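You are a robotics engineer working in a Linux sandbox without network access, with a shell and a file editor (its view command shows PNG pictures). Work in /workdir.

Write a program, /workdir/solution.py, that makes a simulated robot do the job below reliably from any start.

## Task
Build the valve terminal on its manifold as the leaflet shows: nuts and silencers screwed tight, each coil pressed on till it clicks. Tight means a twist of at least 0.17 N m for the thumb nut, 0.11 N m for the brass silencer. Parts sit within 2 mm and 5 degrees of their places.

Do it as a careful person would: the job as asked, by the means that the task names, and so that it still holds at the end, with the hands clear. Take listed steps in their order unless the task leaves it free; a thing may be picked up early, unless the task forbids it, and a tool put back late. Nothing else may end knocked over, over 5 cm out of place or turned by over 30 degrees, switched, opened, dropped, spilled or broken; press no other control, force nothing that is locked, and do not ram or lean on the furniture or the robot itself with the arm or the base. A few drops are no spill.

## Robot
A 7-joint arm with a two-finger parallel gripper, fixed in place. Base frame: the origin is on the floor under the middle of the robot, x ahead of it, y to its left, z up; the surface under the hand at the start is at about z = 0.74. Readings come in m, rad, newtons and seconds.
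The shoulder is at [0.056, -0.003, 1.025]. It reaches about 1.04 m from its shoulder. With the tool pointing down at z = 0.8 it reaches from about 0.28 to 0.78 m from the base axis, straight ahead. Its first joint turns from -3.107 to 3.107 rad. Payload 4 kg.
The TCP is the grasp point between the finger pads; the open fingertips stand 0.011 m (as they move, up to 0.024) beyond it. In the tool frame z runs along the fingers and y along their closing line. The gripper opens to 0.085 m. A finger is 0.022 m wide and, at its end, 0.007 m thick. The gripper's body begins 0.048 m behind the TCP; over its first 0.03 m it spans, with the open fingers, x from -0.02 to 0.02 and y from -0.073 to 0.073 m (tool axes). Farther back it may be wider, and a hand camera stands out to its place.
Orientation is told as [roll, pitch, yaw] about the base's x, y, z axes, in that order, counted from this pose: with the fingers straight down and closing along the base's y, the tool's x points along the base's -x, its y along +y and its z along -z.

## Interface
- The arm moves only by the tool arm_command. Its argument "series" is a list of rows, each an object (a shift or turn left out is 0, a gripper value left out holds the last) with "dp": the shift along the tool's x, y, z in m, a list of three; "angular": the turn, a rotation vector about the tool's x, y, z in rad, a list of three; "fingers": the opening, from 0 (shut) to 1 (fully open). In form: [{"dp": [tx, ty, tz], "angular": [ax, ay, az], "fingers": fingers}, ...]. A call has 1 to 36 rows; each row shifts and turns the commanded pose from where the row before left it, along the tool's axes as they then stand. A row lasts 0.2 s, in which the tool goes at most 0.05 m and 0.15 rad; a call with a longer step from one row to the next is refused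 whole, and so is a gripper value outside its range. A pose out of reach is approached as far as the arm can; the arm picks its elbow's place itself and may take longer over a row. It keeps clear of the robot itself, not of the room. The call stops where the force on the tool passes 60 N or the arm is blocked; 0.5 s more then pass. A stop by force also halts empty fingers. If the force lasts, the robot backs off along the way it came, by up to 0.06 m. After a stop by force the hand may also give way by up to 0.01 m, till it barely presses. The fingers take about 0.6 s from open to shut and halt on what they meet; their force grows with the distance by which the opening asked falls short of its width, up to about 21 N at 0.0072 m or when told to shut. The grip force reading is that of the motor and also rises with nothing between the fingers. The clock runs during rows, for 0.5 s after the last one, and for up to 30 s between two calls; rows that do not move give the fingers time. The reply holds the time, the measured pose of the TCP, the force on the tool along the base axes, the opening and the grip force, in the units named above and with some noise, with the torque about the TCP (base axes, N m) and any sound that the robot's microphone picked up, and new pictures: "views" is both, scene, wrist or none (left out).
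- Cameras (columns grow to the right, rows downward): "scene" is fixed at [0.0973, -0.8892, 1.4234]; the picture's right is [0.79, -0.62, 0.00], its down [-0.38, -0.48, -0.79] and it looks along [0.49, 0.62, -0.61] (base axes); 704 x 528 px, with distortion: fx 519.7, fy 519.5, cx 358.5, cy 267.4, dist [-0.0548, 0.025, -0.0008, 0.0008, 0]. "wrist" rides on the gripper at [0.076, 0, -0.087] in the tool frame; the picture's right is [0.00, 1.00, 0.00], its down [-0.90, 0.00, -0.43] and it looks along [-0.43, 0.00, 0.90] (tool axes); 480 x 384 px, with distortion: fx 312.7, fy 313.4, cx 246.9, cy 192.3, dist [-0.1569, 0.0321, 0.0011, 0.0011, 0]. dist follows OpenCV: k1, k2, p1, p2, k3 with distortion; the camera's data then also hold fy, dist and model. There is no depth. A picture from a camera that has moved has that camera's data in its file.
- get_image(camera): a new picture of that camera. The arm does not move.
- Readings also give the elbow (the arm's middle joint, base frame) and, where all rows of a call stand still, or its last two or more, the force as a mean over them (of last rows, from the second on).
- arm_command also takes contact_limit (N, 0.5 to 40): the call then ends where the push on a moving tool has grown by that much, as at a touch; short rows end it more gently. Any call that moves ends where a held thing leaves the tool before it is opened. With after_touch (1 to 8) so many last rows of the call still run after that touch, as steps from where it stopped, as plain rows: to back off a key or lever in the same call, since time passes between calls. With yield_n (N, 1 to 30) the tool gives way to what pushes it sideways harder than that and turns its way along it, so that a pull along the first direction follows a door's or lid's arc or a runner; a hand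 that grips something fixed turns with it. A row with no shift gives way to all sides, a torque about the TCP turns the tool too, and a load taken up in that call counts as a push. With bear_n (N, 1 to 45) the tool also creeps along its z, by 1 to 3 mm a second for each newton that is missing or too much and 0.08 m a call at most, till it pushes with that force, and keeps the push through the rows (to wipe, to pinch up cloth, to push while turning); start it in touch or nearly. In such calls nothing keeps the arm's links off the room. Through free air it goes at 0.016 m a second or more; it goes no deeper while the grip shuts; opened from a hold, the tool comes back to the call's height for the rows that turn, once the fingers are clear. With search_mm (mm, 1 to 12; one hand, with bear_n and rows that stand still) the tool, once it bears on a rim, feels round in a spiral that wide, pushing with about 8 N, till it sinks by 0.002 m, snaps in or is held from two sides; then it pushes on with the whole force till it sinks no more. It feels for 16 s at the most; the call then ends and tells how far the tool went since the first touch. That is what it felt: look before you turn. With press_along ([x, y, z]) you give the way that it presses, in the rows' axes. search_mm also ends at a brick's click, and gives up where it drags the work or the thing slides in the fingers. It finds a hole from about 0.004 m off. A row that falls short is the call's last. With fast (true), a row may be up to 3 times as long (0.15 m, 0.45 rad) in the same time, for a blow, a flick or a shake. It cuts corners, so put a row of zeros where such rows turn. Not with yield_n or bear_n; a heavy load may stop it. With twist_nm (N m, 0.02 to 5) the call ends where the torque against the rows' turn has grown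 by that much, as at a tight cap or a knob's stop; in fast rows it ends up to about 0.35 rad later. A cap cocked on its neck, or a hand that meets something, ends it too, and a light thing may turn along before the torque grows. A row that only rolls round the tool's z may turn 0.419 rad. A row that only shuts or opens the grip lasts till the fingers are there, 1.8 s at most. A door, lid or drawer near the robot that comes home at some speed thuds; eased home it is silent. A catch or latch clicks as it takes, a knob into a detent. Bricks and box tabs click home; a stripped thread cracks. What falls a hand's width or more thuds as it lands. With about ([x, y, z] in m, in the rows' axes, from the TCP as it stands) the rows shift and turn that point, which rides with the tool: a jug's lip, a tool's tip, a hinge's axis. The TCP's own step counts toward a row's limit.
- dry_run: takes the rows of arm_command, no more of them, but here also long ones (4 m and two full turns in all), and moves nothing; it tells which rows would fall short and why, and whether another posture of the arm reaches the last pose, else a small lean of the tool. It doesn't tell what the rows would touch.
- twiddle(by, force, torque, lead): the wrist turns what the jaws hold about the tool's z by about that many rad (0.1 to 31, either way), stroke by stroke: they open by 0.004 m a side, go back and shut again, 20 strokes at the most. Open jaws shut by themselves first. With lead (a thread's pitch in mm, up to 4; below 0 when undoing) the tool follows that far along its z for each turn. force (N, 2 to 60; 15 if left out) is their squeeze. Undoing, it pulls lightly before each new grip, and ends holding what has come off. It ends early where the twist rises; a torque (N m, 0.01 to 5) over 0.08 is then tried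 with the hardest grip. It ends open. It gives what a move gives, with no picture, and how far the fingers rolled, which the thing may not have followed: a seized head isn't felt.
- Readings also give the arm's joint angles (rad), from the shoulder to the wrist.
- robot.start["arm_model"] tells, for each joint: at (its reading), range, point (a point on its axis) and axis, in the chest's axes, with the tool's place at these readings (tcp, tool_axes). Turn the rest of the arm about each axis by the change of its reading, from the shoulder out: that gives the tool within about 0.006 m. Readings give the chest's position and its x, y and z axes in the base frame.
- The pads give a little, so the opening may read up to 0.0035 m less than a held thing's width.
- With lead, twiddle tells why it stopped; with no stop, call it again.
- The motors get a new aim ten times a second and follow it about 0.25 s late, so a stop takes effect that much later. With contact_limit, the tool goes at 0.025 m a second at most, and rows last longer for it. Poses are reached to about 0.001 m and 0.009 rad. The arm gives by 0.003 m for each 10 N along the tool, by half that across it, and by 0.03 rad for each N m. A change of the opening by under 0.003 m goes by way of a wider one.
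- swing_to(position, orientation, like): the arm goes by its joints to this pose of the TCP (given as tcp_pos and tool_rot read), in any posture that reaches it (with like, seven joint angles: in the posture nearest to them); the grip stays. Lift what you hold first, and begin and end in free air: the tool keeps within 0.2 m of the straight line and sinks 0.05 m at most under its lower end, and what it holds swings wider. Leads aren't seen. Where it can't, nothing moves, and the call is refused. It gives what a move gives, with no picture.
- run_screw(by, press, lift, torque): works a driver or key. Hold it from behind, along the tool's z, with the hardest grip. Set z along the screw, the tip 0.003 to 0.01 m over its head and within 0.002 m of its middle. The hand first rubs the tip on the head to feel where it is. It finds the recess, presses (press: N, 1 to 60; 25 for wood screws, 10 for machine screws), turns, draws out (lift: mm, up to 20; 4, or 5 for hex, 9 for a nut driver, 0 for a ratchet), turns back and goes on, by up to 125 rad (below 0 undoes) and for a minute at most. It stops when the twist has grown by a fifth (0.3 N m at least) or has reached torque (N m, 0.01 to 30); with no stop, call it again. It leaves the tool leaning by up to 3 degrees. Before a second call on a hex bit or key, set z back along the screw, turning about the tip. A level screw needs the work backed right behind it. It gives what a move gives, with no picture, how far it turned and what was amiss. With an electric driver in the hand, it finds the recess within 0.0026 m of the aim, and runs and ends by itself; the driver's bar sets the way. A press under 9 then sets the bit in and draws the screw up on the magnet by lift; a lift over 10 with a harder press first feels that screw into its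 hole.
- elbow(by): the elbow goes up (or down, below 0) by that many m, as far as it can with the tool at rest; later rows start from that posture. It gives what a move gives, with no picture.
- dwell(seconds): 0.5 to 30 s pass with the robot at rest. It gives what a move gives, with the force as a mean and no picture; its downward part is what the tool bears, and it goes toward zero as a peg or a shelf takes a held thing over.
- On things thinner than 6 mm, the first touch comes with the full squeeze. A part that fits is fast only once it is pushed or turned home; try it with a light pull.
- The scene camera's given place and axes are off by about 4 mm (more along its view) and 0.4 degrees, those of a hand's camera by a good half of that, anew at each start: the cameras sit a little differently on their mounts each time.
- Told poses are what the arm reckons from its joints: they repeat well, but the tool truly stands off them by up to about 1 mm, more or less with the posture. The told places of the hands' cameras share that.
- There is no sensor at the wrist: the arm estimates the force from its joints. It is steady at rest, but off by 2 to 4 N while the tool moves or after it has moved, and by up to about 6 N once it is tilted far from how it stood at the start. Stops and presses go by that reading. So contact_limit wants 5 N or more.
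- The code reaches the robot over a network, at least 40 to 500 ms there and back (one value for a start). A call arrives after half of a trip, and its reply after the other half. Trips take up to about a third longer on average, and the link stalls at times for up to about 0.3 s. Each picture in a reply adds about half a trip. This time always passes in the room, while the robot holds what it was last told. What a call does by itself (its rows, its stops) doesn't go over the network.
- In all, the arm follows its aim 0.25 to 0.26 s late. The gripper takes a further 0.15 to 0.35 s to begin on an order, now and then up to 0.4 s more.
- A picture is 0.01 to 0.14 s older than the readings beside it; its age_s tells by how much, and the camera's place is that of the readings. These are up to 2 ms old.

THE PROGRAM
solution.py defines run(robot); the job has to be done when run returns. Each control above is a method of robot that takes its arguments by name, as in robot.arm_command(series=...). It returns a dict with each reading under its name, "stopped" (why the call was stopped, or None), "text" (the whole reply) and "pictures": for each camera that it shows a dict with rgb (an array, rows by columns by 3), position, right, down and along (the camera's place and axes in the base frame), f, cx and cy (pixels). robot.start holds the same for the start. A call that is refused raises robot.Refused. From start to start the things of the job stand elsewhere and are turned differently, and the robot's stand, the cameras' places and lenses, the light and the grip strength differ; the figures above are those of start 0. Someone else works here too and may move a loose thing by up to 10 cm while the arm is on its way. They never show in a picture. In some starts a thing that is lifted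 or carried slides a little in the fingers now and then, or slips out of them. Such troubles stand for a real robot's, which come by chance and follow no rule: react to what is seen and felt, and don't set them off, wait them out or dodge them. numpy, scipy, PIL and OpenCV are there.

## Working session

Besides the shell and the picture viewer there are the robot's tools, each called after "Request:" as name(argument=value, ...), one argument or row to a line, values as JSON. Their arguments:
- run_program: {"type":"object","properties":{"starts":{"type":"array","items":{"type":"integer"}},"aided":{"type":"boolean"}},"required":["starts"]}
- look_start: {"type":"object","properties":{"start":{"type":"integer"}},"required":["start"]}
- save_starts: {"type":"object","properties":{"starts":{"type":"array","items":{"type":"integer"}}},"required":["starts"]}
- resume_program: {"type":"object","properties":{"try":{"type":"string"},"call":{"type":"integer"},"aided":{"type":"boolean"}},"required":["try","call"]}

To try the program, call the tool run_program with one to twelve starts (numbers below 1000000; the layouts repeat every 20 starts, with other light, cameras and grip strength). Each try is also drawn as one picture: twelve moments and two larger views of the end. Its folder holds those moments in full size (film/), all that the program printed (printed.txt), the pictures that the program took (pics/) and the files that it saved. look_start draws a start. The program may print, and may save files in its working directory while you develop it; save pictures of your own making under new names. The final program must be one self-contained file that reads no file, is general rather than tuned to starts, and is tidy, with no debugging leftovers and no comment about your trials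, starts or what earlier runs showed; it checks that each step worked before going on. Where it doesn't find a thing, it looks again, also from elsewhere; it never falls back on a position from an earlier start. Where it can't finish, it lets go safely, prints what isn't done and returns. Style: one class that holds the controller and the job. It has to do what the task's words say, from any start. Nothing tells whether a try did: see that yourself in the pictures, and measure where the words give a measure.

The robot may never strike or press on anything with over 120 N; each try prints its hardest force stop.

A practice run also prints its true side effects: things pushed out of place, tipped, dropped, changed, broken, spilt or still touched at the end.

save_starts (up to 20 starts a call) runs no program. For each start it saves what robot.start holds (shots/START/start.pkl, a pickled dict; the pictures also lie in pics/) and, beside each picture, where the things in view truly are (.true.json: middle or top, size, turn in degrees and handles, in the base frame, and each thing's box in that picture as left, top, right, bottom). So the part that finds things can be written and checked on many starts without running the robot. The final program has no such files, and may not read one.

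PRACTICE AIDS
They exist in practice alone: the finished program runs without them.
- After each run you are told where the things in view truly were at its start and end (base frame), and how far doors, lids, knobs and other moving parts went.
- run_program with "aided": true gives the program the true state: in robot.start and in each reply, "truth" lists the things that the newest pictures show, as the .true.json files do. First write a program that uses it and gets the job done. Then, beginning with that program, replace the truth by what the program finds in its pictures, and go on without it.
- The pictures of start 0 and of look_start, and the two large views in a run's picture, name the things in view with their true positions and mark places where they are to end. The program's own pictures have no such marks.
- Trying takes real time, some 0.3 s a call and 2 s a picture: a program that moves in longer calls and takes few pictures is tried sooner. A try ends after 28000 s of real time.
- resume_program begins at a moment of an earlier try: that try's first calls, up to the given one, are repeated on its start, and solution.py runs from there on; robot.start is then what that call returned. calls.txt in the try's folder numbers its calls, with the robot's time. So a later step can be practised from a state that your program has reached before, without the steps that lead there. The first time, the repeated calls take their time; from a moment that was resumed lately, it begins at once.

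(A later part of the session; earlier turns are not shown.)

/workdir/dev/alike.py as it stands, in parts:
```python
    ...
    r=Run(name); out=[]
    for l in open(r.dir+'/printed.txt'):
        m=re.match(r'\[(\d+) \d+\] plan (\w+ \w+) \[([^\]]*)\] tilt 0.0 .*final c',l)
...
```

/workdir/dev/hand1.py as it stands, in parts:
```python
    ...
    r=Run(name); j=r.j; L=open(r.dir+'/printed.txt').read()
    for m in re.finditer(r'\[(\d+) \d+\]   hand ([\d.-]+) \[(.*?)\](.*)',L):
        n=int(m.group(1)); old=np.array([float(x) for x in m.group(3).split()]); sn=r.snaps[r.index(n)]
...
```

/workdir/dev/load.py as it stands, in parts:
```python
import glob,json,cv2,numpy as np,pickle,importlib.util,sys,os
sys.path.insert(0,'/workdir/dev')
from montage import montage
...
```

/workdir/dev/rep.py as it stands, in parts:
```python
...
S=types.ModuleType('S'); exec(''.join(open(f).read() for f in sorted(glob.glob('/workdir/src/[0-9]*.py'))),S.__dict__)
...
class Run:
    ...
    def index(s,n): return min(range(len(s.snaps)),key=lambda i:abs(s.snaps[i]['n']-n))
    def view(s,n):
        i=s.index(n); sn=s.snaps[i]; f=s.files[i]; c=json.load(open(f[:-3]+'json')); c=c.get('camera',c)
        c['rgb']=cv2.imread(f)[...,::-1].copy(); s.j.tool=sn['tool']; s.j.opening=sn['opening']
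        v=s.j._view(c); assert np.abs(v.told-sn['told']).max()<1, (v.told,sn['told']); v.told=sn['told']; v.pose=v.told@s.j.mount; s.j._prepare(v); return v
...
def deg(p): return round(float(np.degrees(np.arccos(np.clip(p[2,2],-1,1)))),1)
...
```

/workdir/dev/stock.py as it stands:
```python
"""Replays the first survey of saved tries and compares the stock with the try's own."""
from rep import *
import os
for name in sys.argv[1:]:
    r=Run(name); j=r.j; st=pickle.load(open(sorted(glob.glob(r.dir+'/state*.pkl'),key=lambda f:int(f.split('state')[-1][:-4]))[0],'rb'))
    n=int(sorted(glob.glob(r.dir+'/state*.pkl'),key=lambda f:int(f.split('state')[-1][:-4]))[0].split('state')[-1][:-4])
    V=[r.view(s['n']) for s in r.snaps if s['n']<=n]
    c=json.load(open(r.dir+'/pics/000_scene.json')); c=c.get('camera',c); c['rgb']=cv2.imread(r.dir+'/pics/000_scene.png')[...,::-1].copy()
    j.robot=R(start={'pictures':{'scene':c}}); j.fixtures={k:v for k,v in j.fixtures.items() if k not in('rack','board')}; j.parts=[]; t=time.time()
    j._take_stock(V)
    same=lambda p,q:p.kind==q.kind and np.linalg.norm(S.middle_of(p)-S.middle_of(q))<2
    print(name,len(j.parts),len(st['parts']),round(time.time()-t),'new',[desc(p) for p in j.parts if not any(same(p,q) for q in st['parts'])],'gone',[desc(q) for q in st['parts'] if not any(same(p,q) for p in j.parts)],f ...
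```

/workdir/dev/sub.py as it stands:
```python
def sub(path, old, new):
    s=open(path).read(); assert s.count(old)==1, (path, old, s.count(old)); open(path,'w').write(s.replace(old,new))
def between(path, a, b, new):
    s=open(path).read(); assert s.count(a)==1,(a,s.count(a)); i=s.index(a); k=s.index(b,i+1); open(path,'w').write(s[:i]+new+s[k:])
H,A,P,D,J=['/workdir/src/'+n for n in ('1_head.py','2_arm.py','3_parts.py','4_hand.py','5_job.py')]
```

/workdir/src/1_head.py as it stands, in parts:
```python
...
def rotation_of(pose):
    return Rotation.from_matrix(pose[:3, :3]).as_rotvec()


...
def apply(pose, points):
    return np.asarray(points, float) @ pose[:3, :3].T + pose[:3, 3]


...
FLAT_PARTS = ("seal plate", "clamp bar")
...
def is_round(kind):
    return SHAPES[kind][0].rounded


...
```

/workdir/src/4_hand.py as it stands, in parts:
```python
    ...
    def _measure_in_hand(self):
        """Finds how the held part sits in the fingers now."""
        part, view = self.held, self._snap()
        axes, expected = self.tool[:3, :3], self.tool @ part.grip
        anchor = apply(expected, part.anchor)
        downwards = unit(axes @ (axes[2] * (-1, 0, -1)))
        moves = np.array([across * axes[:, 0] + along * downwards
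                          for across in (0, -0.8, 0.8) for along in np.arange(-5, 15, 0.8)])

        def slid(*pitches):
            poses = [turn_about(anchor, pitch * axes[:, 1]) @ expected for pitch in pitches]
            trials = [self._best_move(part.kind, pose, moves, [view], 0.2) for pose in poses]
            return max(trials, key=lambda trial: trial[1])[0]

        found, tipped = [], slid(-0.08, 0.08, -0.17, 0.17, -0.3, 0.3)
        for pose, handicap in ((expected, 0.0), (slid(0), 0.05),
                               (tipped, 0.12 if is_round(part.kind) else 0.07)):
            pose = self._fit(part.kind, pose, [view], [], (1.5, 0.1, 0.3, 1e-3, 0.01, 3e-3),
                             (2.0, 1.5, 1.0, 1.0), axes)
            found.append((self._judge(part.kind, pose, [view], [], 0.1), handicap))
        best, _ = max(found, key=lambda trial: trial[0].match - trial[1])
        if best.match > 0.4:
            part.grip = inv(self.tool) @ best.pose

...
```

View /tmp/m.png

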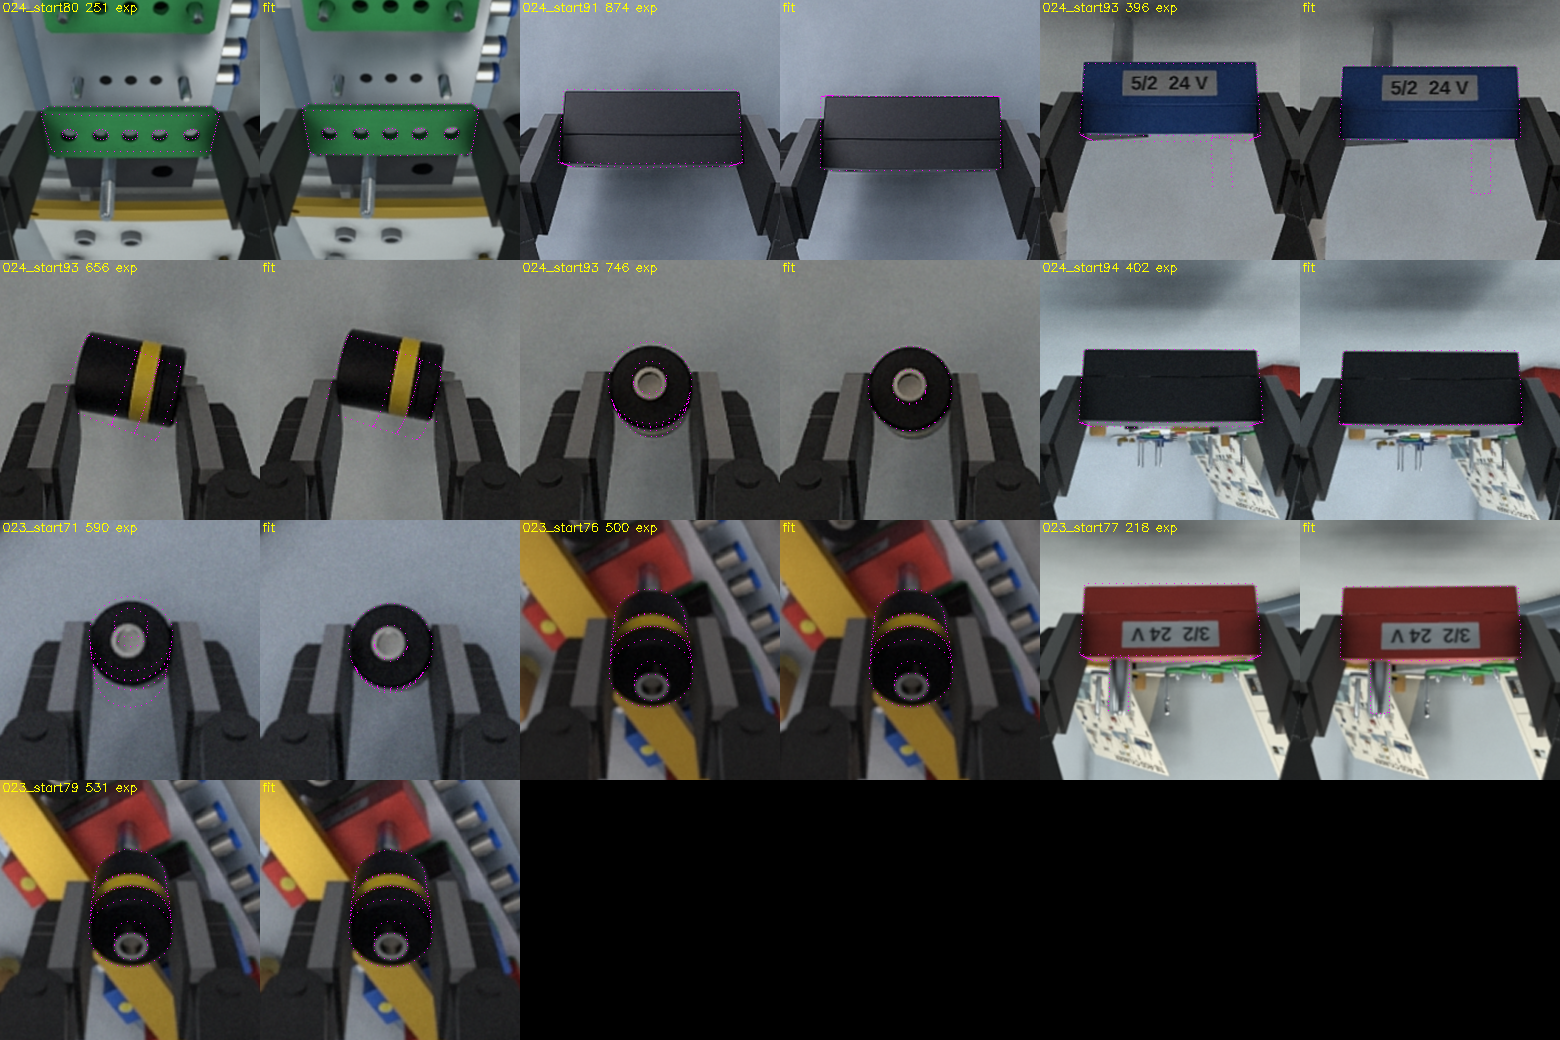

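```bash
cd /workdir; export OMP_NUM_THREADS=1 OPENBLAS_NUM_THREADS=1; cat > /tmp/t5.py <<'E'
import sys; sys.path.insert(0,'/workdir/dev')
from rep import *
from numpy.linalg import inv
import re
for name in sys.argv[1:]:
    r=Run(name); j=r.j; L=open(r.dir+'/printed.txt').read()
    for m in re.finditer(r'\[(\d+) \d+\]   hand ([\d.-]+) \[(.*?)\](.*)',L):
        n=int(m.group(1)); sn=r.snaps[r.index(n)]
        if not sn['held']: continue
        kind,grip,anch=sn['held']
        if S.is_round(kind) or kind in S.FLAT_PARTS: continue
        lean=180-deg(sn['tool'] ); rel=deg(grip)
        if 160<rel: continue
        v=r.view(n); j._snap=lambda:v; p=j.held=R(kind=kind,grip=grip,anchor=anch); log=[]
        J=j._judge
        def spy(*a,**k): q=J(*a,**k); log.append(q); return q
        j._judge=spy; j._measure_in_hand(); del j._judge
        out=[]
        for q in log:
            g=inv(j.tool)@q.pose; d=np.r_[S.apply(g,anch)-S.apply(grip,anch),np.degrees(S.rotation_of(g@inv(grip)))][[0,2,4]].round(1); out.append(f'{q.match:.2f}{d}')
        print(name[2:],n,kind[:6],f'rel{rel:.0f} w{j.opening:.0f}',*out,f'exp t{deg(j.tool@grip):.0f}',m.group(4).strip()[-5:],flush=True)
E
timeout 500 python /tmp/t5.py 024_start80 024_start81 024_start83 024_start84 024_start85 024_start86 024_start87 024_start89 024_start91 024_start93 024_start94 024_start99 023_start77 023_start62 023_start65| awk '!($1=="4_start94" && $2>950)' | cut -c1-170
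```

```text
4_start80 374 blanki rel150 w64 0.67[-0.5  0.2  0.8] 0.68[-0.6  0.5  0.7] 0.66[-0.8  0.   3.8] exp t0 9] t1
4_start80 419 blue v rel120 w8 0.72[-0.2  0.2  0.1] 0.72[-0.4  0.6 -0. ] 0.68[-2.1  0.7  3.5] exp t0 2] t0
4_start80 500 red va rel120 w64 0.76[-0.2  0.2 -0.4] 0.75[-0.4  0.5 -0.6] 0.74[-0.3  0.4 -1.9] exp t0  ] t0
4_start81 253 red va rel150 w22 0.79[ 0.3 -0.1 -0.3] 0.79[ 0.4 -0.3 -0.2] 0.66[ 0.1 -2.4 -3.9] exp t0 3] t1
4_start81 292 red va rel135 w64 0.77[0.  1.1 2.9] 0.77[-0.1  1.3  2.9] 0.77[0.4 0.6 3.7] exp t0 1] t1
4_start81 354 blanki rel90 w69 0.53[-0.6 -0.  -0.3] 0.53[-0.5 -0.1 -0.3] 0.50[-0.4 -0.3 -3.9] exp t90 ] t90
4_start81 414 blanki rel135 w64 0.55[0.2 0.2 2.9] 0.63[-1.6  2.9  1.6] 0.64[-0.5  1.4  4.7] exp t0 4] t0
4_start81 456 blue v rel150 w64 0.76[-0.2  0.5 -0.3] 0.77[-0.4  0.7 -0.3] 0.71[-0.5  0.8 -3.4] exp t0  ] t0
4_start83 252 red va rel150 w64 0.79[0.1 0.1 0.2] 0.80[-0.4  0.8  0.4] 0.67[-1.1  1.  -4. ] exp t0 2] t2
4_start83 304 blanki rel150 w64 0.66[-0.5  0.2  0.3] 0.66[-0.8  0.6  0.2] 0.55[-0.6 -0.3  3.7] exp t0 1] t0
4_start84 200 blue v rel150 w64 0.79[0.1 0.2 0.2] 0.79[0.1 0.1 0.1] 0.74[-0.1  0.   2.7] exp t0 1] t1
4_start84 303 blue v rel120 w64 0.78[-0.1  0.5 -1.3] 0.79[-0.2  0.7 -1.5] 0.80[-0.4  1.1 -3. ] exp t0  ] t3
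4_start85 281 blue v rel150 w64 0.56[0.6 0.9 0.9] 0.71[-0.2  2.3  1.4] 0.74[-0.1  2.2  4. ] exp t0 7] t3
4_start85 415 blanki rel120 w64 0.66[0.  0.2 0.1] 0.67[-0.3  0.6 -0. ] 0.62[ 0.3 -0.5  2.6] exp t0 3] t0
4_start85 479 blue v rel150 w8 0.82[-1.4  0.3  0.1] 0.82[-1.4  0.2  0.1] 0.79[-0.6 -1.1 -2.1] exp t0 2] t1
4_start86 432 blanki rel90 w64 0.74[-0.2  0.4  0.3] 0.74[-0.6  1.   0.4] 0.70[ 0.2  0.4 -4.5] exp t90 ] t90
4_start86 454 blanki rel135 w64 0.56[-0.5  0.   0.2] 0.55[-0.9  0.8 -0.2] 0.59[-1.   1.8  5. ] exp t0 8] t0
4_start86 588 red va rel150 w64 0.63[ 0.2  1.8 -0.5] 0.73[-0.6  3.  -0.8] 0.72[-0.2  2.9 -3.6] exp t0 5] t2
4_start87 477 blanki rel150 w64 0.63[-0.  -0.1 -0.3] 0.63[ 0.1 -0.3 -0.4] 0.59[ 0.1 -1.2 -4.5] exp t0 6] t0
4_start87 500 blue v rel75 w64 0.91[1.2 0.9 0.7] 0.92[0.6 2.  1.1] 0.91[0.4 2.1 3.1] exp t90 ] t92
4_start87 525 blue v rel135 w64 0.78[0.  0.5 3.1] 0.80[-0.2  0.8  3.2] 0.82[-0.5  1.1  4.7] exp t0 9] t0
4_start87 572 blue v rel135 w64 0.72[ 0.9  0.4 -0.4] 0.73[ 0.6  1.  -0.5] 0.72[0.7 1.4 3.9] exp t0 5] t1
4_start87 678 red va rel135 w8 0.32[1.2 0.  0.3] 0.31[ 1.3 -0.1  0.3] 0.35[ 2.2 -2.3  9.6] exp t0 6] t3
4_start89 392 blanki rel90 w64 0.70[-0.6  0.4 -0.1] 0.70[-0.8  0.7 -0.1] 0.64[-0.6  0.9 -4.5] exp t90 ] t90
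4_start89 415 blanki rel135 w64 0.51[-0.5  0.2  0.2] 0.52[-1.2  1.3 -0.3] 0.53[-0.7  1.7  5.8] exp t0 4] t0
4_start89 459 blue v rel135 w64 0.73[ 0.2  0.1 -0.2] 0.73[ 0.1  0.3 -0.2] 0.78[0.5 1.  4.9] exp t0 2] t1
4_start89 520 red va rel120 w64 0.75[-0.1  0.2  1.1] 0.75[-0.   0.1  1.1] 0.75[ 0.2 -0.3  2.7] exp t0 8] t1
4_start89 561 red va rel90 w64 0.76[-0.3  0.4  0.1] 0.76[-0.3  0.4  0.1] 0.71[-0.1  0.3 -3.7] exp t90 ] t90
4_start89 584 red va rel150 w64 0.74[ 0.4  0.8 -0.1] 0.74[ 0.   1.3 -0.1] 0.68[-0.2  0.6  3.7] exp t0  ] t0
4_start91 263 red va rel135 w8 0.64[-1.   0.7 -0.4] 0.69[-1.1  1.2 -0.7] 0.83[-0.5  1.7 -4.7] exp t0 1] t3
4_start91 371 blanki rel135 w64 0.58[-1.  -0.  -0.2] 0.57[-1.2  0.3 -0.3] 0.58[-0.6  1.7  9.6] exp t0  t180
4_start91 852 blanki rel60 w22 0.81[ 0.5  0.1 -0.4] 0.81[ 0.4  0.3 -0.3] 0.81[ 1.6 -1.6 -2.6] exp t180  t180
4_start91 874 blanki rel45 w64 0.59[-0.7  0.2  0.6] 0.55[-1.5  1.5  0.3] 0.68[ 0.6  0.6 15.9] exp t90 ] t90
4_start91 898 blanki rel135 w64 0.59[-0.7 -0.3 -0.5] 0.60[-1.7  1.1 -1.3] 0.63[-0.1  1.   9.7] exp t0 6] t0
4_start93 396 blue v rel135 w64 0.55[0.6 0.5 0.4] 0.61[0.5 1.2 2.5] 0.80[0.1 1.6 9. ] exp t0  t174
4_start93 420 blue v rel135 w64 0.71[-0.4  1.   3.8] 0.71[-0.8  1.6  3.7] 0.73[-0.2  0.5  5.1] exp t0 2] t0
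4_start94 402 blanki rel135 w64 0.70[0.1 1.3 3.7] 0.76[-0.8  2.4  3.8] 0.74[-0.5  2.   5. ] exp t0 1] t0
4_start94 454 blanki rel45 w64 0.57[-0.3  0.2  0.8] 0.57[-0.5  0.5  0.7] 0.64[-1.6  2.6  9.8] exp t90 ] t90
4_start94 475 blanki rel135 w64 0.50[-0.3 -0.2 -0.4] 0.48[-1.1  1.1 -1.1] 0.50[ 2.2 -1.6 17.8] exp t0  t180
4_start94 944 blanki rel60 w22 0.85[ 0.6  0.2 -0.4] 0.85[ 0.5  0.4 -0.3] 0.82[ 1.7 -1.5 -2.7] exp t180  t180
4_start99 309 red va rel150 w64 0.79[ 0.4  0.1 -0.7] 0.80[ 0.5 -0.  -1. ] 0.79[ 0.2 -0.1 -4.5] exp t0 3] t1
4_start99 371 blanki rel90 w64 0.74[-0.4  0.3 -0.1] 0.76[-0.8  0.9  0.1] 0.68[-0.2  0.6 -4.4] exp t90 ] t90
4_start99 393 blanki rel135 w64 0.60[ 0.6 -0.  -0.2] 0.59[ 0.2  0.7 -0.5] 0.52[ 5.  -3.9 16.4] exp t0 4] t0
4_start99 457 red va rel135 w8 0.83[ 0.3 -0.1 -0.1] 0.84[ 0.2  0.1 -0.1] 0.80[-0.5  0.4  3.1] exp t0 3] t0
4_start99 497 red va rel120 w64 0.81[-0.3  0.1 -0.1] 0.80[-0.4  0.2 -0.2] 0.79[-0.5  0.   2.1] exp t0 2] t1
3_start77 218 red va rel135 w64 0.64[-0.5  0.7  1.4] 0.71[-0.9  0.2  0.2] 0.73[-1.   0.8  8.8] exp t0 
3_start77 239 red va rel135 w64 0.74[1.9 0.6 3.8] 0.74[ 2.4 -0.1  3.8] 0.60[ 1.5 -0.9 -3.8] exp t0 
3_start77 296 blanki rel150 w64 0.67[-0.1  0.1 -0.7] 0.67[-0.7  1.  -0.4] 0.63[-0.6 -0.3 -4.6] exp t0 
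3_start65 223 blue v rel150 w64 0.75[-0.5 -0.2 -0.5] 0.75[-0.5 -0.3 -0.5] 0.71[-1.9  1.5  1.3] exp t0 
```

```bash
cd /workdir; export OMP_NUM_THREADS=1 OPENBLAS_NUM_THREADS=1; cat > /tmp/e.py <<'E'
import sys; sys.path.insert(0,'/workdir/dev')
from sub import *
sub(D,"(tipped, 0.12 if is_round(part.kind) else 0.07)","(tipped, 0.07 if part.kind in FLAT_PARTS else 0.12)")
E
python /tmp/e.py; awk 'length>100' src/*.py; timeout 560 python dev/stock.py 023_start60 023_start61 023_start62 023_start64 023_start65 023_start68 023_start71 023_start72 023_start76 023_start77 023_start78 023_start79 2>&1 | cut -c1-300
```

```text
023_start60 19 19 36 new [] gone []
023_start61 19 20 38 new [] gone ['thumb  [185.9 196.3 751.7] t90.0 m0.61 merit35 sh1.0']
023_start62 19 19 35 new [] gone []
023_start64 19 19 39 new [] gone []
023_start65 19 19 35 new [] gone []
023_start68 19 20 38 new ['soleno [ 773.3 -125.9  763.7] t0.0 m0.93 merit66 sh1.0'] gone ['soleno [ 773.4 -125.9  755.7] t0.0 m0.92 merit65 sh1.0', 'thumb  [778.5 -29.1 769.3] t89.5 m0.66 merit40 sh1.0']
023_start71 19 19 42 new [] gone []
023_start72 19 19 44 new [] gone []
023_start76 19 19 39 new [] gone []
023_start77 19 19 34 new [] gone []
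023_start78 19 19 39 new [] gone []
023_start79 19 19 33 new [] gone []
```

```bash
cd /workdir; cat src/[0-9]*.py > solution.py; python -m pyflakes solution.py; python -c "import ast;ast.parse(open('solution.py').read())"; cp -r src dev/src_025; cp solution.py dev/clean_025.py; wc solution.py
```

```text
 1938 11581 96590 solution.py
python3.13: No module named pyflakes
```

Request:
run_program(
  starts=[102,103,105,106,107,109,110,111,113,114,115,119],
)

```text
start 102: the program ran to its end; ended at 1411 s after 735 calls; force stops 0; side effects: none; picture: runs/025_start102/film.png
truly, at the start (base frame, m): seal plate middle [0.69, 0.222, 0.758], turned -92.0 degrees; seal plate middle [0.689, 0.179, 0.758], turned -92.0 degrees; seal plate middle [0.687, 0.136, 0.758], turned -92.0 degrees; seal plate middle [0.686, 0.093, 0.758], turned -92.0 degrees; seal plate middle [0.685, 0.05, 0.758], turned -92.0 degrees; blue valve middle [0.369, 0.383, 0.763], turned 143.0 degrees; red valve middle [0.712, 0.297, 0.763], turned 97.0 degrees; blanking block middle [0.505, 0.265, 0.761], turned 0.0 degrees; blue valve middle [0.437, 0.251, 0.763], turned 176.0 degrees; red valve middle [0.545, 0.532, 0.771], turned 67.0 degrees; clamp bar middle [0.595, -0.062, 0.762], turned 0.0 degrees; thumb nut middle [0.423, -0.131, 0.749], turned -4.0 degrees; thumb nut middle [0.728, -0.022, 0.749], turned 136.0 degrees; solenoid coil middle [0.385, -0.078, 0.753], turned -150.0 degrees; solenoid coil middle [0.474, -0.182, 0.761], turned 7.0 degrees; solenoid coil middle [0.616, 0.045, 0.761], turned -92.0 degrees
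truly, at the end (base frame, m): seal plate middle [0.56, 0.236, 0.776], turned -90.0 degrees; seal plate middle [0.56, 0.198, 0.776], turned -90.0 degrees; seal plate middle [0.56, 0.16, 0.776], turned -90.0 degrees; seal plate middle [0.56, 0.122, 0.776], turned -90.0 degrees; seal plate middle [0.56, 0.084, 0.776], turned -90.0 degrees; blue valve middle [0.56, 0.122, 0.801], turned -90.0 degrees; red valve middle [0.56, 0.198, 0.801], turned -90.0 degrees; blanking block middle [0.56, 0.16, 0.791], turned 90.0 degrees; blue valve middle [0.56, 0.236, 0.801], turned -90.0 degrees; red valve middle [0.56, 0.084, 0.801], turned -90.0 degrees; clamp bar middle [0.55, 0.16, 0.808], turned 90.0 degrees; thumb nut middle [0.55, 0.27, 0.821], turned -111.0 degrees; thumb nut middle [0.55, 0.05, 0.82], turned -27.0 degrees; solenoid coil middle [0.579, 0.198, 0.818], turned -78.0 degrees; solenoid coil middle [0.579, 0.122, 0.817], turned 26.0 degrees; solenoid coil middle [0.579, 0.236, 0.818], turned -90.0 degrees
The valve terminal is built.

start 103: the program ran to its end; ended at 1661 s after 785 calls; force stops 0; side effects: none; picture: runs/025_start103/film.png
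truly, at the start (base frame, m): seal plate middle [0.695, 0.324, 0.758], turned -90.0 degrees; seal plate middle [0.696, 0.281, 0.758], turned -90.0 degrees; seal plate middle [0.696, 0.238, 0.758], turned -90.0 degrees; seal plate middle [0.696, 0.195, 0.758], turned -90.0 degrees; seal plate middle [0.697, 0.152, 0.758], turned -90.0 degrees; blue valve middle [0.686, 0.59, 0.763], turned -98.0 degrees; red valve middle [0.39, 0.387, 0.763], turned 157.0 degrees; blanking block middle [0.546, 0.46, 0.761], turned -171.0 degrees; blue valve middle [0.536, 0.541, 0.771], turned -165.0 degrees; red valve middle [0.438, 0.225, 0.763], turned 154.0 degrees; clamp bar middle [0.595, -0.012, 0.762], turned 0.0 degrees; thumb nut middle [0.715, -0.189, 0.752], turned -178.0 degrees; thumb nut middle [0.391, -0.114, 0.749], turned -58.0 degrees; solenoid coil middle [0.457, -0.198, 0.753], turned 0.0 degrees; solenoid coil middle [0.803, -0.125, 0.753], turned 10.0 degrees; solenoid coil middle [0.568, 0.019, 0.756], turned -47.0 degrees
truly, at the end (base frame, m): seal plate middle [0.56, 0.134, 0.776], turned 90.0 degrees; seal plate middle [0.56, 0.286, 0.776], turned -90.0 degrees; seal plate middle [0.56, 0.248, 0.776], turned -90.0 degrees; seal plate middle [0.56, 0.21, 0.776], turned -90.0 degrees; seal plate middle [0.56, 0.172, 0.776], turned -90.0 degrees; blue valve middle [0.56, 0.172, 0.801], turned -90.0 degrees; red valve middle [0.56, 0.134, 0.801], turned -90.0 degrees; blanking block middle [0.56, 0.21, 0.791], turned -90.0 degrees; blue valve middle [0.56, 0.286, 0.801], turned -90.0 degrees; red valve middle [0.56, 0.248, 0.801], turned -90.0 degrees; clamp bar middle [0.55, 0.211, 0.808], turned 90.0 degrees; thumb nut middle [0.55, 0.32, 0.821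], turned -127.0 degrees; thumb nut middle [0.55, 0.1, 0.821], turned -148.0 degrees; solenoid coil middle [0.579, 0.248, 0.818], turned 91.0 degrees; solenoid coil middle [0.579, 0.172, 0.818], turned 151.0 degrees; solenoid coil middle [0.579, 0.134, 0.818], turned -11.0 degrees
The valve terminal is built.

start 105: the program ran to its end; ended at 1233 s after 688 calls; force stops 0; side effects: none; picture: runs/025_start105/film.png
truly, at the start (base frame, m): seal plate middle [0.684, 0.317, 0.758], turned -91.0 degrees; seal plate middle [0.683, 0.274, 0.758], turned -91.0 degrees; seal plate middle [0.682, 0.231, 0.758], turned -91.0 degrees; seal plate middle [0.681, 0.188, 0.758], turned -91.0 degrees; seal plate middle [0.681, 0.146, 0.758], turned -91.0 degrees; blue valve middle [0.61, 0.474, 0.771], turned 103.0 degrees; red valve middle [0.341, 0.211, 0.763], turned 70.0 degrees; blanking block middle [0.646, 0.388, 0.757], turned 83.0 degrees; blue valve middle [0.722, 0.405, 0.763], turned -16.0 degrees; red valve middle [0.367, 0.531, 0.763], turned -119.0 degrees; clamp bar middle [0.595, -0.012, 0.762], turned 0.0 degrees; thumb nut middle [0.557, -0.059, 0.757], turned -147.0 degrees; thumb nut middle [0.42, -0.087, 0.749], turned 9.0 degrees; solenoid coil middle [0.637, -0.19, 0.753], turned -3.0 degrees; solenoid coil middle [0.42, -0.251, 0.753], turned -116.0 degrees; solenoid coil middle [0.762, -0.21, 0.753], turned 165.0 degrees
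truly, at the end (base frame, m): seal plate middle [0.56, 0.134, 0.776], turned -90.0 degrees; seal plate middle [0.56, 0.21, 0.776], turned -90.0 degrees; seal plate middle [0.56, 0.249, 0.776], turned -90.0 degrees; blue valve middle [0.56, 0.286, 0.801], turned -90.0 degrees; red valve middle [0.56, 0.248, 0.801], turned -90.0 degrees; blanking block middle [0.56, 0.21, 0.791], turned 90.0 degrees; blue valve middle [0.56, 0.173, 0.801], turned -90.0 degrees; red valve middle [0.56, 0.135, 0.801], turned -90.0 degrees; clamp bar middle [0.549, 0.211, 0.808], turned 90.0 degrees; thumb nut middle [0.55, 0.1, 0.821], turned -116.0 degrees; thumb nut middle [0.55, 0.32, 0.821], turned 169.0 degrees; solenoid coil middle [0.579, 0.249, 0.818], turned 79.0 degrees; solenoid coil middle [0.579, 0.173, 0.818], turned -79.0 degrees; solenoid coil middle [0.579, 0.135, 0.818], turned 111.0 degrees; solenoid coil middle [0.579, 0.286, 0.818], turned -162.0 degrees; brass silencer middle [0.578, 0.062, 0.788], turned 36.0 degrees
Not confirmed: a thumb nut slips in the fingers before it bears its twist.

start 106: the program ran to its end; ended at 1488 s after 809 calls; force stops 0; side effects: none; picture: runs/025_start106/film.png
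truly, at the start (base frame, m): seal plate middle [0.683, 0.296, 0.758], turned -90.0 degrees; seal plate middle [0.683, 0.253, 0.758], turned -90.0 degrees; seal plate middle [0.683, 0.21, 0.758], turned -90.0 degrees; seal plate middle [0.683, 0.167, 0.758], turned -90.0 degrees; seal plate middle [0.683, 0.124, 0.758], turned -90.0 degrees; blue valve middle [0.486, 0.164, 0.768], turned -147.0 degrees; red valve middle [0.54, 0.586, 0.768], turned -30.0 degrees; blanking block middle [0.688, 0.573, 0.758], turned 17.0 degrees; blue valve middle [0.484, 0.451, 0.768], turned 134.0 degrees; red valve middle [0.426, 0.224, 0.763], turned -19.0 degrees; clamp bar middle [0.605, -0.004, 0.762], turned 1.0 degrees; thumb nut middle [0.505, 0.099, 0.757], turned 85.0 degrees; thumb nut middle [0.37, 0.212, 0.749], turned -99.0 degrees; solenoid coil middle [0.396, 0.086, 0.753], turned 24.0 degrees; solenoid coil middle [0.613, -0.048, 0.761], turned -61.0 degrees; solenoid coil middle [0.751, -0.046, 0.751], turned -87.0 degrees
truly, at the end (base frame, m): seal plate middle [0.56, 0.248, 0.776], turned -90.0 degrees; seal plate middle [0.56, 0.173, 0.776], turned -90.0 degrees; seal plate middle [0.56, 0.21, 0.776], turned -90.0 degrees; seal plate middle [0.56, 0.134, 0.776], turned -89.0 degrees; blue valve middle [0.56, 0.286, 0.801], turned -89.0 degrees; red valve middle [0.56, 0.135, 0.801], turned -90.0 degrees; blanking block middle [0.56, 0.211, 0.791], turned -90.0 degrees; blue valve middle [0.56, 0.173, 0.801], turned -90.0 degrees; red valve middle [0.56, 0.249, 0.801], turned -90.0 degrees; clamp bar middle [0.55, 0.211, 0.808], turned 90.0 degrees; thumb nut middle [0.55, 0.1, 0.82], turned -5.0 degrees; thumb nut middle [0.55, 0.32, 0.821], turned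 -16.0 degrees; solenoid coil middle [0.579, 0.287, 0.818], turned 7.0 degrees; solenoid coil middle [0.579, 0.249, 0.818], turned 4.0 degrees; solenoid coil middle [0.579, 0.135, 0.817], turned -54.0 degrees; solenoid coil middle [0.579, 0.173, 0.817], turned -83.0 degrees
The valve terminal is built.

start 107: the program ran to its end; ended at 1852 s after 1048 calls; force stops 0; side effects: none; picture: runs/025_start107/film.png
truly, at the start (base frame, m): seal plate middle [0.682, 0.371, 0.758], turned -89.0 degrees; seal plate middle [0.682, 0.328, 0.758], turned -89.0 degrees; seal plate middle [0.682, 0.285, 0.758], turned -89.0 degrees; seal plate middle [0.683, 0.242, 0.758], turned -89.0 degrees; seal plate middle [0.683, 0.199, 0.758], turned -89.0 degrees; blue valve middle [0.476, 0.654, 0.763], turned 167.0 degrees; red valve middle [0.342, 0.542, 0.763], turned -72.0 degrees; blanking block middle [0.776, 0.532, 0.753], turned 154.0 degrees; blue valve middle [0.722, 0.455, 0.763], turned -1.0 degrees; red valve middle [0.484, 0.365, 0.768], turned 121.0 degrees; clamp bar middle [0.595, 0.038, 0.762], turned 0.0 degrees; thumb nut middle [0.398, 0.107, 0.749], turned 119.0 degrees; thumb nut middle [0.757, -0.141, 0.749], turned -129.0 degrees; solenoid coil middle [0.428, 0.227, 0.753], turned 26.0 degrees; solenoid coil middle [0.363, -0.04, 0.753], turned 52.0 degrees; solenoid coil middle [0.714, 0.139, 0.753], turned -67.0 degrees
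truly, at the end (base frame, m): seal plate middle [0.56, 0.184, 0.776], turned -90.0 degrees; seal plate middle [0.56, 0.298, 0.776], turned -90.0 degrees; seal plate middle [0.56, 0.336, 0.776], turned -90.0 degrees; seal plate middle [0.56, 0.26, 0.776], turned -90.0 degrees; seal plate middle [0.56, 0.222, 0.776], turned -90.0 degrees; blue valve middle [0.56, 0.223, 0.801], turned -90.0 degrees; red valve middle [0.56, 0.298, 0.801], turned -90.0 degrees; blanking block middle [0.56, 0.261, 0.791], turned -90.0 degrees; blue valve middle [0.56, 0.336, 0.801], turned -90.0 degrees; red valve middle [0.56, 0.185, 0.801], turned -90.0 degrees; clamp bar middle [0.549, 0.261, 0.808], turned 90.0 degrees; thumb nut middle [0.55, 0.37, 0.82], turned -151.0 degrees; thumb nut middle [0.55, 0.15, 0.821], turned 138.0 degrees; solenoid coil middle [0.579, 0.185, 0.818], turned 145.0 degrees; solenoid coil middle [0.579, 0.299, 0.817], turned 117.0 degrees; solenoid coil middle [0.579, 0.336, 0.817], turned -107.0 degrees
The valve terminal is built.

start 109: the program ran to its end; ended at 1349 s after 722 calls; force stops 0; side effects: none; picture: runs/025_start109/film.png
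truly, at the start (base frame, m): seal plate middle [0.55, -0.486, 0.758], turned -134.0 degrees; seal plate middle [0.52, -0.517, 0.758], turned -134.0 degrees; seal plate middle [0.49, -0.548, 0.758], turned -134.0 degrees; seal plate middle [0.46, -0.579, 0.758], turned -134.0 degrees; seal plate middle [0.43, -0.609, 0.758], turned -134.0 degrees; blue valve middle [0.593, -0.118, 0.763], turned 114.0 degrees; red valve middle [0.633, -0.437, 0.763], turned -10.0 degrees; blanking block middle [0.767, -0.447, 0.753], turned 15.0 degrees; blue valve middle [0.723, -0.192, 0.763], turned -99.0 degrees; red valve middle [0.547, -0.256, 0.771], turned 140.0 degrees; clamp bar middle [0.271, -0.641, 0.762], turned -45.0 degrees; thumb nut middle [0.026, -0.563, 0.749], turned 51.0 degrees; thumb nut middle [0.118, -0.766, 0.749], turned -132.0 degrees; solenoid coil middle [-0.04, -0.636, 0.753], turned 106.0 degrees; solenoid coil middle [0.232, -0.798, 0.761], turned 20.0 degrees; solenoid coil middle [0.288, -0.398, 0.753], turned -15.0 degrees
truly, at the end (base frame, m): seal plate middle [0.456, -0.406, 0.776], turned -135.0 degrees; seal plate middle [0.43, -0.433, 0.776], turned -135.0 degrees; seal plate middle [0.403, -0.46, 0.776], turned -135.0 degrees; seal plate middle [0.376, -0.486, 0.776], turned -135.0 degrees; seal plate middle [0.349, -0.514, 0.776], turned -135.0 degrees; blue valve middle [0.457, -0.406, 0.801], turned -135.0 degrees; red valve middle [0.43, -0.433, 0.801], turned -135.0 degrees; blanking block middle [0.403, -0.459, 0.791], turned -135.0 degrees; blue valve middle [0.376, -0.487, 0.801], turned -135.0 degrees; red valve middle [0.35, -0.514, 0.801], turned -135.0 degrees; clamp bar middle [0.395, -0.452, 0.808], turned -135.0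 degrees; thumb nut middle [0.318, -0.53, 0.821], turned -26.0 degrees; thumb nut middle [0.474, -0.375, 0.82], turned -42.0 degrees; solenoid coil middle [0.389, -0.5, 0.818], turned 167.0 degrees; solenoid coil middle [0.363, -0.527, 0.818], turned 136.0 degrees; solenoid coil middle [0.47, -0.419, 0.817], turned -6.0 degrees
The valve terminal is built.

start 110: the program ran to its end; ended at 1241 s after 678 calls; force stops 0; side effects: none; picture: runs/025_start110/film.png
truly, at the start (base frame, m): seal plate middle [0.683, 0.196, 0.758], turned -90.0 degrees; seal plate middle [0.683, 0.153, 0.758], turned -90.0 degrees; seal plate middle [0.683, 0.11, 0.758], turned -90.0 degrees; seal plate middle [0.683, 0.067, 0.758], turned -90.0 degrees; seal plate middle [0.683, 0.024, 0.758], turned -90.0 degrees; blue valve middle [0.534, 0.494, 0.769], turned -144.0 degrees; red valve middle [0.695, 0.272, 0.763], turned 157.0 degrees; blanking block middle [0.573, 0.342, 0.761], turned -7.0 degrees; blue valve middle [0.431, 0.053, 0.763], turned -56.0 degrees; red valve middle [0.496, 0.306, 0.771], turned -128.0 degrees; clamp bar middle [0.595, -0.112, 0.762], turned 0.0 degrees; thumb nut middle [0.701, -0.066, 0.749], turned -82.0 degrees; thumb nut middle [0.445, -0.322, 0.749], turned -28.0 degrees; solenoid coil middle [0.506, 0.084, 0.761], turned 178.0 degrees; solenoid coil middle [0.776, -0.23, 0.753], turned 160.0 degrees; solenoid coil middle [0.362, 0.042, 0.753], turned -55.0 degrees
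truly, at the end (base frame, m): seal plate middle [0.56, 0.186, 0.776], turned -90.0 degrees; seal plate middle [0.56, 0.148, 0.776], turned -90.0 degrees; seal plate middle [0.56, 0.034, 0.776], turned -90.0 degrees; seal plate middle [0.56, 0.11, 0.776], turned -90.0 degrees; seal plate middle [0.56, 0.072, 0.776], turned -90.0 degrees; blue valve middle [0.56, 0.072, 0.801], turned -90.0 degrees; red valve middle [0.56, 0.034, 0.801], turned -90.0 degrees; blanking block middle [0.56, 0.11, 0.791], turned 91.0 degrees; blue valve middle [0.56, 0.186, 0.801], turned -90.0 degrees; red valve middle [0.56, 0.148, 0.801], turned -90.0 degrees; clamp bar middle [0.549, 0.11, 0.808], turned 90.0 degrees; thumb nut middle [0.55, 0.0, 0.821], turned -103.0 degrees; thumb nut middle [0.55, 0.22, 0.82], turned 119.0 degrees; solenoid coil middle [0.579, 0.186, 0.817], turned 176.0 degrees; solenoid coil middle [0.579, 0.034, 0.818], turned 17.0 degrees; solenoid coil middle [0.579, 0.148, 0.817], turned 1.0 degrees
The valve terminal is built.

start 111: the program ran to its end; ended at 1518 s after 821 calls; force stops 0; side effects: none; picture: runs/025_start111/film.png
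truly, at the start (base frame, m): seal plate middle [0.68, 0.275, 0.758], turned -86.0 degrees; seal plate middle [0.683, 0.232, 0.758], turned -86.0 degrees; seal plate middle [0.686, 0.189, 0.758], turned -86.0 degrees; seal plate middle [0.689, 0.146, 0.758], turned -86.0 degrees; seal plate middle [0.692, 0.103, 0.758], turned -86.0 degrees; blue valve middle [0.615, 0.609, 0.768], turned -67.0 degrees; red valve middle [0.697, 0.377, 0.763], turned 180.0 degrees; blanking block middle [0.455, 0.279, 0.753], turned 108.0 degrees; blue valve middle [0.482, 0.397, 0.768], turned -114.0 degrees; red valve middle [0.816, 0.452, 0.763], turned 5.0 degrees; clamp bar middle [0.615, -0.006, 0.762], turned 0.0 degrees; thumb nut middle [0.476, -0.151, 0.752], turned 92.0 degrees; thumb nut middle [0.405, 0.185, 0.749], turned 133.0 degrees; solenoid coil middle [0.476, 0.231, 0.751], turned 71.0 degrees; solenoid coil middle [0.488, 0.154, 0.751], turned -90.0 degrees; solenoid coil middle [0.47, -0.058, 0.751], turned 90.0 degrees
truly, at the end (base frame, m): seal plate middle [0.56, 0.286, 0.776], turned -90.0 degrees; seal plate middle [0.56, 0.248, 0.776], turned -90.0 degrees; seal plate middle [0.56, 0.21, 0.776], turned -90.0 degrees; seal plate middle [0.56, 0.172, 0.776], turned -90.0 degrees; seal plate middle [0.56, 0.134, 0.776], turned -90.0 degrees; blue valve middle [0.56, 0.172, 0.801], turned -90.0 degrees; red valve middle [0.56, 0.248, 0.801], turned -90.0 degrees; blanking block middle [0.56, 0.21, 0.791], turned 90.0 degrees; blue valve middle [0.56, 0.286, 0.801], turned -90.0 degrees; red valve middle [0.56, 0.134, 0.801], turned -90.0 degrees; clamp bar middle [0.549, 0.209, 0.808], turned 90.0 degrees; thumb nut middle [0.55, 0.32, 0.82], turned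 -55.0 degrees; thumb nut middle [0.55, 0.1, 0.821], turned 11.0 degrees; solenoid coil middle [0.579, 0.248, 0.817], turned 164.0 degrees; solenoid coil middle [0.579, 0.172, 0.818], turned -72.0 degrees; solenoid coil middle [0.579, 0.134, 0.818], turned -169.0 degrees
The valve terminal is built.

start 113: the program ran to its end; ended at 1325 s after 727 calls; force stops 0; side effects: none; picture: runs/025_start113/film.png
truly, at the start (base frame, m): seal plate middle [0.733, 0.196, 0.758], turned -90.0 degrees; seal plate middle [0.733, 0.153, 0.758], turned -90.0 degrees; seal plate middle [0.733, 0.11, 0.758], turned -90.0 degrees; seal plate middle [0.733, 0.067, 0.758], turned -90.0 degrees; seal plate middle [0.733, 0.024, 0.758], turned -90.0 degrees; blue valve middle [0.593, 0.328, 0.771], turned 100.0 degrees; red valve middle [0.441, 0.091, 0.763], turned -41.0 degrees; blanking block middle [0.825, 0.361, 0.753], turned 108.0 degrees; blue valve middle [0.46, 0.223, 0.763], turned -97.0 degrees; red valve middle [0.592, 0.424, 0.771], turned 23.0 degrees; clamp bar middle [0.645, -0.112, 0.762], turned 0.0 degrees; thumb nut middle [0.576, -0.309, 0.749], turned -164.0 degrees; thumb nut middle [0.685, -0.309, 0.749], turned -63.0 degrees; solenoid coil middle [0.411, -0.189, 0.753], turned 114.0 degrees; solenoid coil middle [0.554, 0.059, 0.761], turned 146.0 degrees; solenoid coil middle [0.651, -0.15, 0.761], turned -13.0 degrees
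truly, at the end (base frame, m): seal plate middle [0.61, 0.186, 0.776], turned -90.0 degrees; seal plate middle [0.61, 0.072, 0.776], turned -90.0 degrees; seal plate middle [0.61, 0.148, 0.776], turned -90.0 degrees; seal plate middle [0.61, 0.11, 0.776], turned -90.0 degrees; seal plate middle [0.61, 0.034, 0.776], turned -90.0 degrees; blue valve middle [0.61, 0.186, 0.801], turned -90.0 degrees; red valve middle [0.61, 0.148, 0.801], turned -90.0 degrees; blanking block middle [0.61, 0.11, 0.791], turned -90.0 degrees; blue valve middle [0.61, 0.072, 0.801], turned -90.0 degrees; red valve middle [0.61, 0.034, 0.801], turned -90.0 degrees; clamp bar middle [0.6, 0.11, 0.808], turned 90.0 degrees; thumb nut middle [0.6, 0.0, 0.821], turned -132.0 degrees; solenoid coil middle [0.629, 0.034, 0.817], turned -162.0 degrees; solenoid coil middle [0.629, 0.072, 0.817], turned -11.0 degrees; brass silencer middle [0.628, -0.038, 0.788], turned -1.0 degrees; fittings board middle [0.645, -0.18, 0.749], turned -90.0 degrees
The valve terminal is built.

start 114: the program ran to its end; ended at 1390 s after 732 calls; force stops 0; side effects: none; picture: runs/025_start114/film.png
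truly, at the start (base frame, m): seal plate middle [0.745, 0.256, 0.758], turned -94.0 degrees; seal plate middle [0.742, 0.213, 0.758], turned -94.0 degrees; seal plate middle [0.739, 0.17, 0.758], turned -94.0 degrees; seal plate middle [0.736, 0.127, 0.758], turned -94.0 degrees; seal plate middle [0.733, 0.085, 0.758], turned -94.0 degrees; blue valve middle [0.633, 0.508, 0.771], turned 0.0 degrees; red valve middle [0.46, 0.315, 0.763], turned -73.0 degrees; blanking block middle [0.767, 0.516, 0.761], turned -27.0 degrees; blue valve middle [0.488, 0.185, 0.763], turned 155.0 degrees; red valve middle [0.351, 0.364, 0.763], turned 36.0 degrees; clamp bar middle [0.645, -0.062, 0.762], turned 0.0 degrees; thumb nut middle [0.896, -0.094, 0.749], turned -13.0 degrees; thumb nut middle [0.447, 0.094, 0.749], turned -39.0 degrees; solenoid coil middle [0.53, 0.086, 0.751], turned -87.0 degrees; solenoid coil middle [0.898, -0.161, 0.753], turned -8.0 degrees; solenoid coil middle [0.442, -0.009, 0.753], turned -31.0 degrees
truly, at the end (base frame, m): seal plate middle [0.61, 0.085, 0.776], turned 90.0 degrees; seal plate middle [0.61, 0.16, 0.776], turned -90.0 degrees; blue valve middle [0.61, 0.123, 0.801], turned -90.0 degrees; red valve middle [0.61, 0.198, 0.801], turned -90.0 degrees; blanking block middle [0.61, 0.16, 0.791], turned -90.0 degrees; blue valve middle [0.61, 0.236, 0.801], turned -90.0 degrees; red valve middle [0.61, 0.084, 0.801], turned -90.0 degrees; clamp bar middle [0.6, 0.16, 0.808], turned 90.0 degrees; thumb nut middle [0.6, 0.27, 0.82], turned -19.0 degrees; thumb nut middle [0.6, 0.05, 0.821], turned 133.0 degrees; solenoid coil middle [0.629, 0.084, 0.818], turned -17.0 degrees; solenoid coil middle [0.629, 0.123, 0.818], turned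 81.0 degrees; solenoid coil middle [0.629, 0.237, 0.817], turned -34.0 degrees; solenoid coil middle [0.629, 0.198, 0.817], turned -29.0 degrees; brass silencer middle [0.628, 0.012, 0.788], turned -177.0 degrees; brass silencer middle [0.628, 0.308, 0.788], turned 123.0 degrees
The valve terminal is built.

start 115: the program ran to its end; ended at 1287 s after 709 calls; force stops 0; side effects: none; picture: runs/025_start115/film.png
truly, at the start (base frame, m): seal plate middle [0.681, 0.185, 0.758], turned -86.0 degrees; seal plate middle [0.683, 0.142, 0.758], turned -86.0 degrees; seal plate middle [0.686, 0.099, 0.758], turned -86.0 degrees; seal plate middle [0.689, 0.056, 0.758], turned -86.0 degrees; seal plate middle [0.692, 0.013, 0.758], turned -86.0 degrees; blue valve middle [0.794, 0.435, 0.763], turned 83.0 degrees; red valve middle [0.398, 0.472, 0.763], turned -121.0 degrees; blanking block middle [0.628, 0.428, 0.761], turned 14.0 degrees; blue valve middle [0.708, 0.338, 0.768], turned 129.0 degrees; red valve middle [0.395, 0.271, 0.763], turned 131.0 degrees; clamp bar middle [0.595, -0.112, 0.762], turned 0.0 degrees; thumb nut middle [0.576, -0.255, 0.757], turned -168.0 degrees; thumb nut middle [0.78, -0.232, 0.749], turned 72.0 degrees; solenoid coil middle [0.51, -0.003, 0.761], turned 85.0 degrees; solenoid coil middle [0.407, -0.024, 0.753], turned -100.0 degrees; solenoid coil middle [0.765, -0.165, 0.753], turned -9.0 degrees
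truly, at the end (base frame, m): seal plate middle [0.56, 0.186, 0.776], turned -90.0 degrees; seal plate middle [0.56, 0.148, 0.776], turned -90.0 degrees; seal plate middle [0.56, 0.11, 0.776], turned -90.0 degrees; seal plate middle [0.56, 0.073, 0.776], turned -90.0 degrees; seal plate middle [0.56, 0.035, 0.776], turned -90.0 degrees; blue valve middle [0.56, 0.073, 0.801], turned -90.0 degrees; red valve middle [0.56, 0.034, 0.801], turned -90.0 degrees; blanking block middle [0.56, 0.111, 0.791], turned 90.0 degrees; blue valve middle [0.56, 0.186, 0.801], turned -90.0 degrees; red valve middle [0.56, 0.149, 0.801], turned -90.0 degrees; clamp bar middle [0.551, 0.11, 0.808], turned 90.0 degrees; thumb nut middle [0.55, 0.0, 0.82], turned 122.0 degrees; thumb nut middle [0.55, 0.22, 0.821], turned -61.0 degrees; solenoid coil middle [0.579, 0.186, 0.818], turned 84.0 degrees; solenoid coil middle [0.579, 0.148, 0.818], turned -40.0 degrees; solenoid coil middle [0.579, 0.034, 0.817], turned 166.0 degrees
The valve terminal is built.

start 119: the program ran to its end; ended at 1870 s after 840 calls; force stops 0; side effects: none; picture: runs/025_start119/film.png
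truly, at the start (base frame, m): seal plate middle [0.688, 0.341, 0.758], turned -87.0 degrees; seal plate middle [0.69, 0.298, 0.758], turned -87.0 degrees; seal plate middle [0.692, 0.255, 0.758], turned -87.0 degrees; seal plate middle [0.694, 0.212, 0.758], turned -87.0 degrees; seal plate middle [0.696, 0.169, 0.758], turned -87.0 degrees; blue valve middle [0.519, 0.51, 0.771], turned 160.0 degrees; red valve middle [0.812, 0.538, 0.763], turned 13.0 degrees; blanking block middle [0.374, 0.539, 0.753], turned -2.0 degrees; blue valve middle [0.697, 0.405, 0.763], turned 88.0 degrees; red valve middle [0.442, 0.32, 0.763], turned -52.0 degrees; clamp bar middle [0.605, 0.046, 0.762], turned 0.0 degrees; thumb nut middle [0.802, -0.009, 0.749], turned -162.0 degrees; thumb nut middle [0.674, -0.14, 0.749], turned -91.0 degrees; solenoid coil middle [0.326, 0.157, 0.753], turned 29.0 degrees; solenoid coil middle [0.316, 0.077, 0.753], turned 14.0 degrees; solenoid coil middle [0.64, 0.107, 0.751], turned 83.0 degrees
truly, at the end (base frame, m): seal plate middle [0.56, 0.298, 0.776], turned -90.0 degrees; seal plate middle [0.56, 0.26, 0.776], turned -90.0 degrees; seal plate middle [0.56, 0.222, 0.776], turned -90.0 degrees; seal plate middle [0.56, 0.184, 0.776], turned -90.0 degrees; blue valve middle [0.56, 0.222, 0.801], turned -90.0 degrees; red valve middle [0.56, 0.185, 0.801], turned -90.0 degrees; blanking block middle [0.56, 0.261, 0.791], turned 90.0 degrees; blue valve middle [0.56, 0.336, 0.801], turned -90.0 degrees; red valve middle [0.56, 0.299, 0.801], turned -90.0 degrees; clamp bar middle [0.55, 0.26, 0.808], turned 90.0 degrees; thumb nut middle [0.55, 0.15, 0.821], turned -113.0 degrees; solenoid coil middle [0.579, 0.222, 0.817], turned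 -3.0 degrees; solenoid coil middle [0.579, 0.185, 0.817], turned -5.0 degrees; solenoid coil middle [0.579, 0.299, 0.817], turned 14.0 degrees; brass silencer middle [0.578, 0.112, 0.788], turned 46.0 degrees; brass silencer middle [0.578, 0.408, 0.788], turned 157.0 degrees
Not confirmed: a thumb nut slips in the fingers before it bears its twist.
```

```bash
cd /workdir; ls runs/025_start105 runs/025_start105/film; head -5 runs/025_start105/calls.txt | cut -c1-300; for s in 105 119 110; do echo == $s; grep -n -i twiddle runs/025_start$s/calls.txt | cut -c1-330; done
```

```text
runs/025_start105:
calls.txt
film
film.png
pics
printed.txt
solution.py

runs/025_start105/film:
00_0s.png
01_39s.png
02_106s.png
03_150s.png
04_211s.png
05_301s.png
06_372s.png
07_516s.png
08_728s.png
09_900s.png
10_1055s.png
11_1233s.png
1 3.4 s arm_command
2 4.5 s dwell
3 4.5 s get_image
4 6.1 s arm_command
5 7.1 s dwell
== 105
390:390 653.1 s twiddle
413:413 712.4 s twiddle
431:431 750.6 s twiddle
441:441 777.0 s twiddle
451:451 803.8 s twiddle
461:461 829.7 s twiddle
623:623 1098.4 s twiddle
682:682 1222.5 s twiddle
== 119
469:469 980.2 s twiddle
479:479 1011.5 s twiddle
489:489 1041.8 s twiddle
499:499 1081.3 s twiddle
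523:523 1150.7 s twiddle
543:543 1200.7 s twiddle
553:553 1238.4 s twiddle
775:775 1713.7 s twiddle
834:834 1857.8 s twiddle
== 110
406:406 704.3 s twiddle
431:431 768.7 s twiddle
451:451 815.8 s twiddle
612:612 1098.1 s twiddle
672:672 1229.0 s twiddle
```

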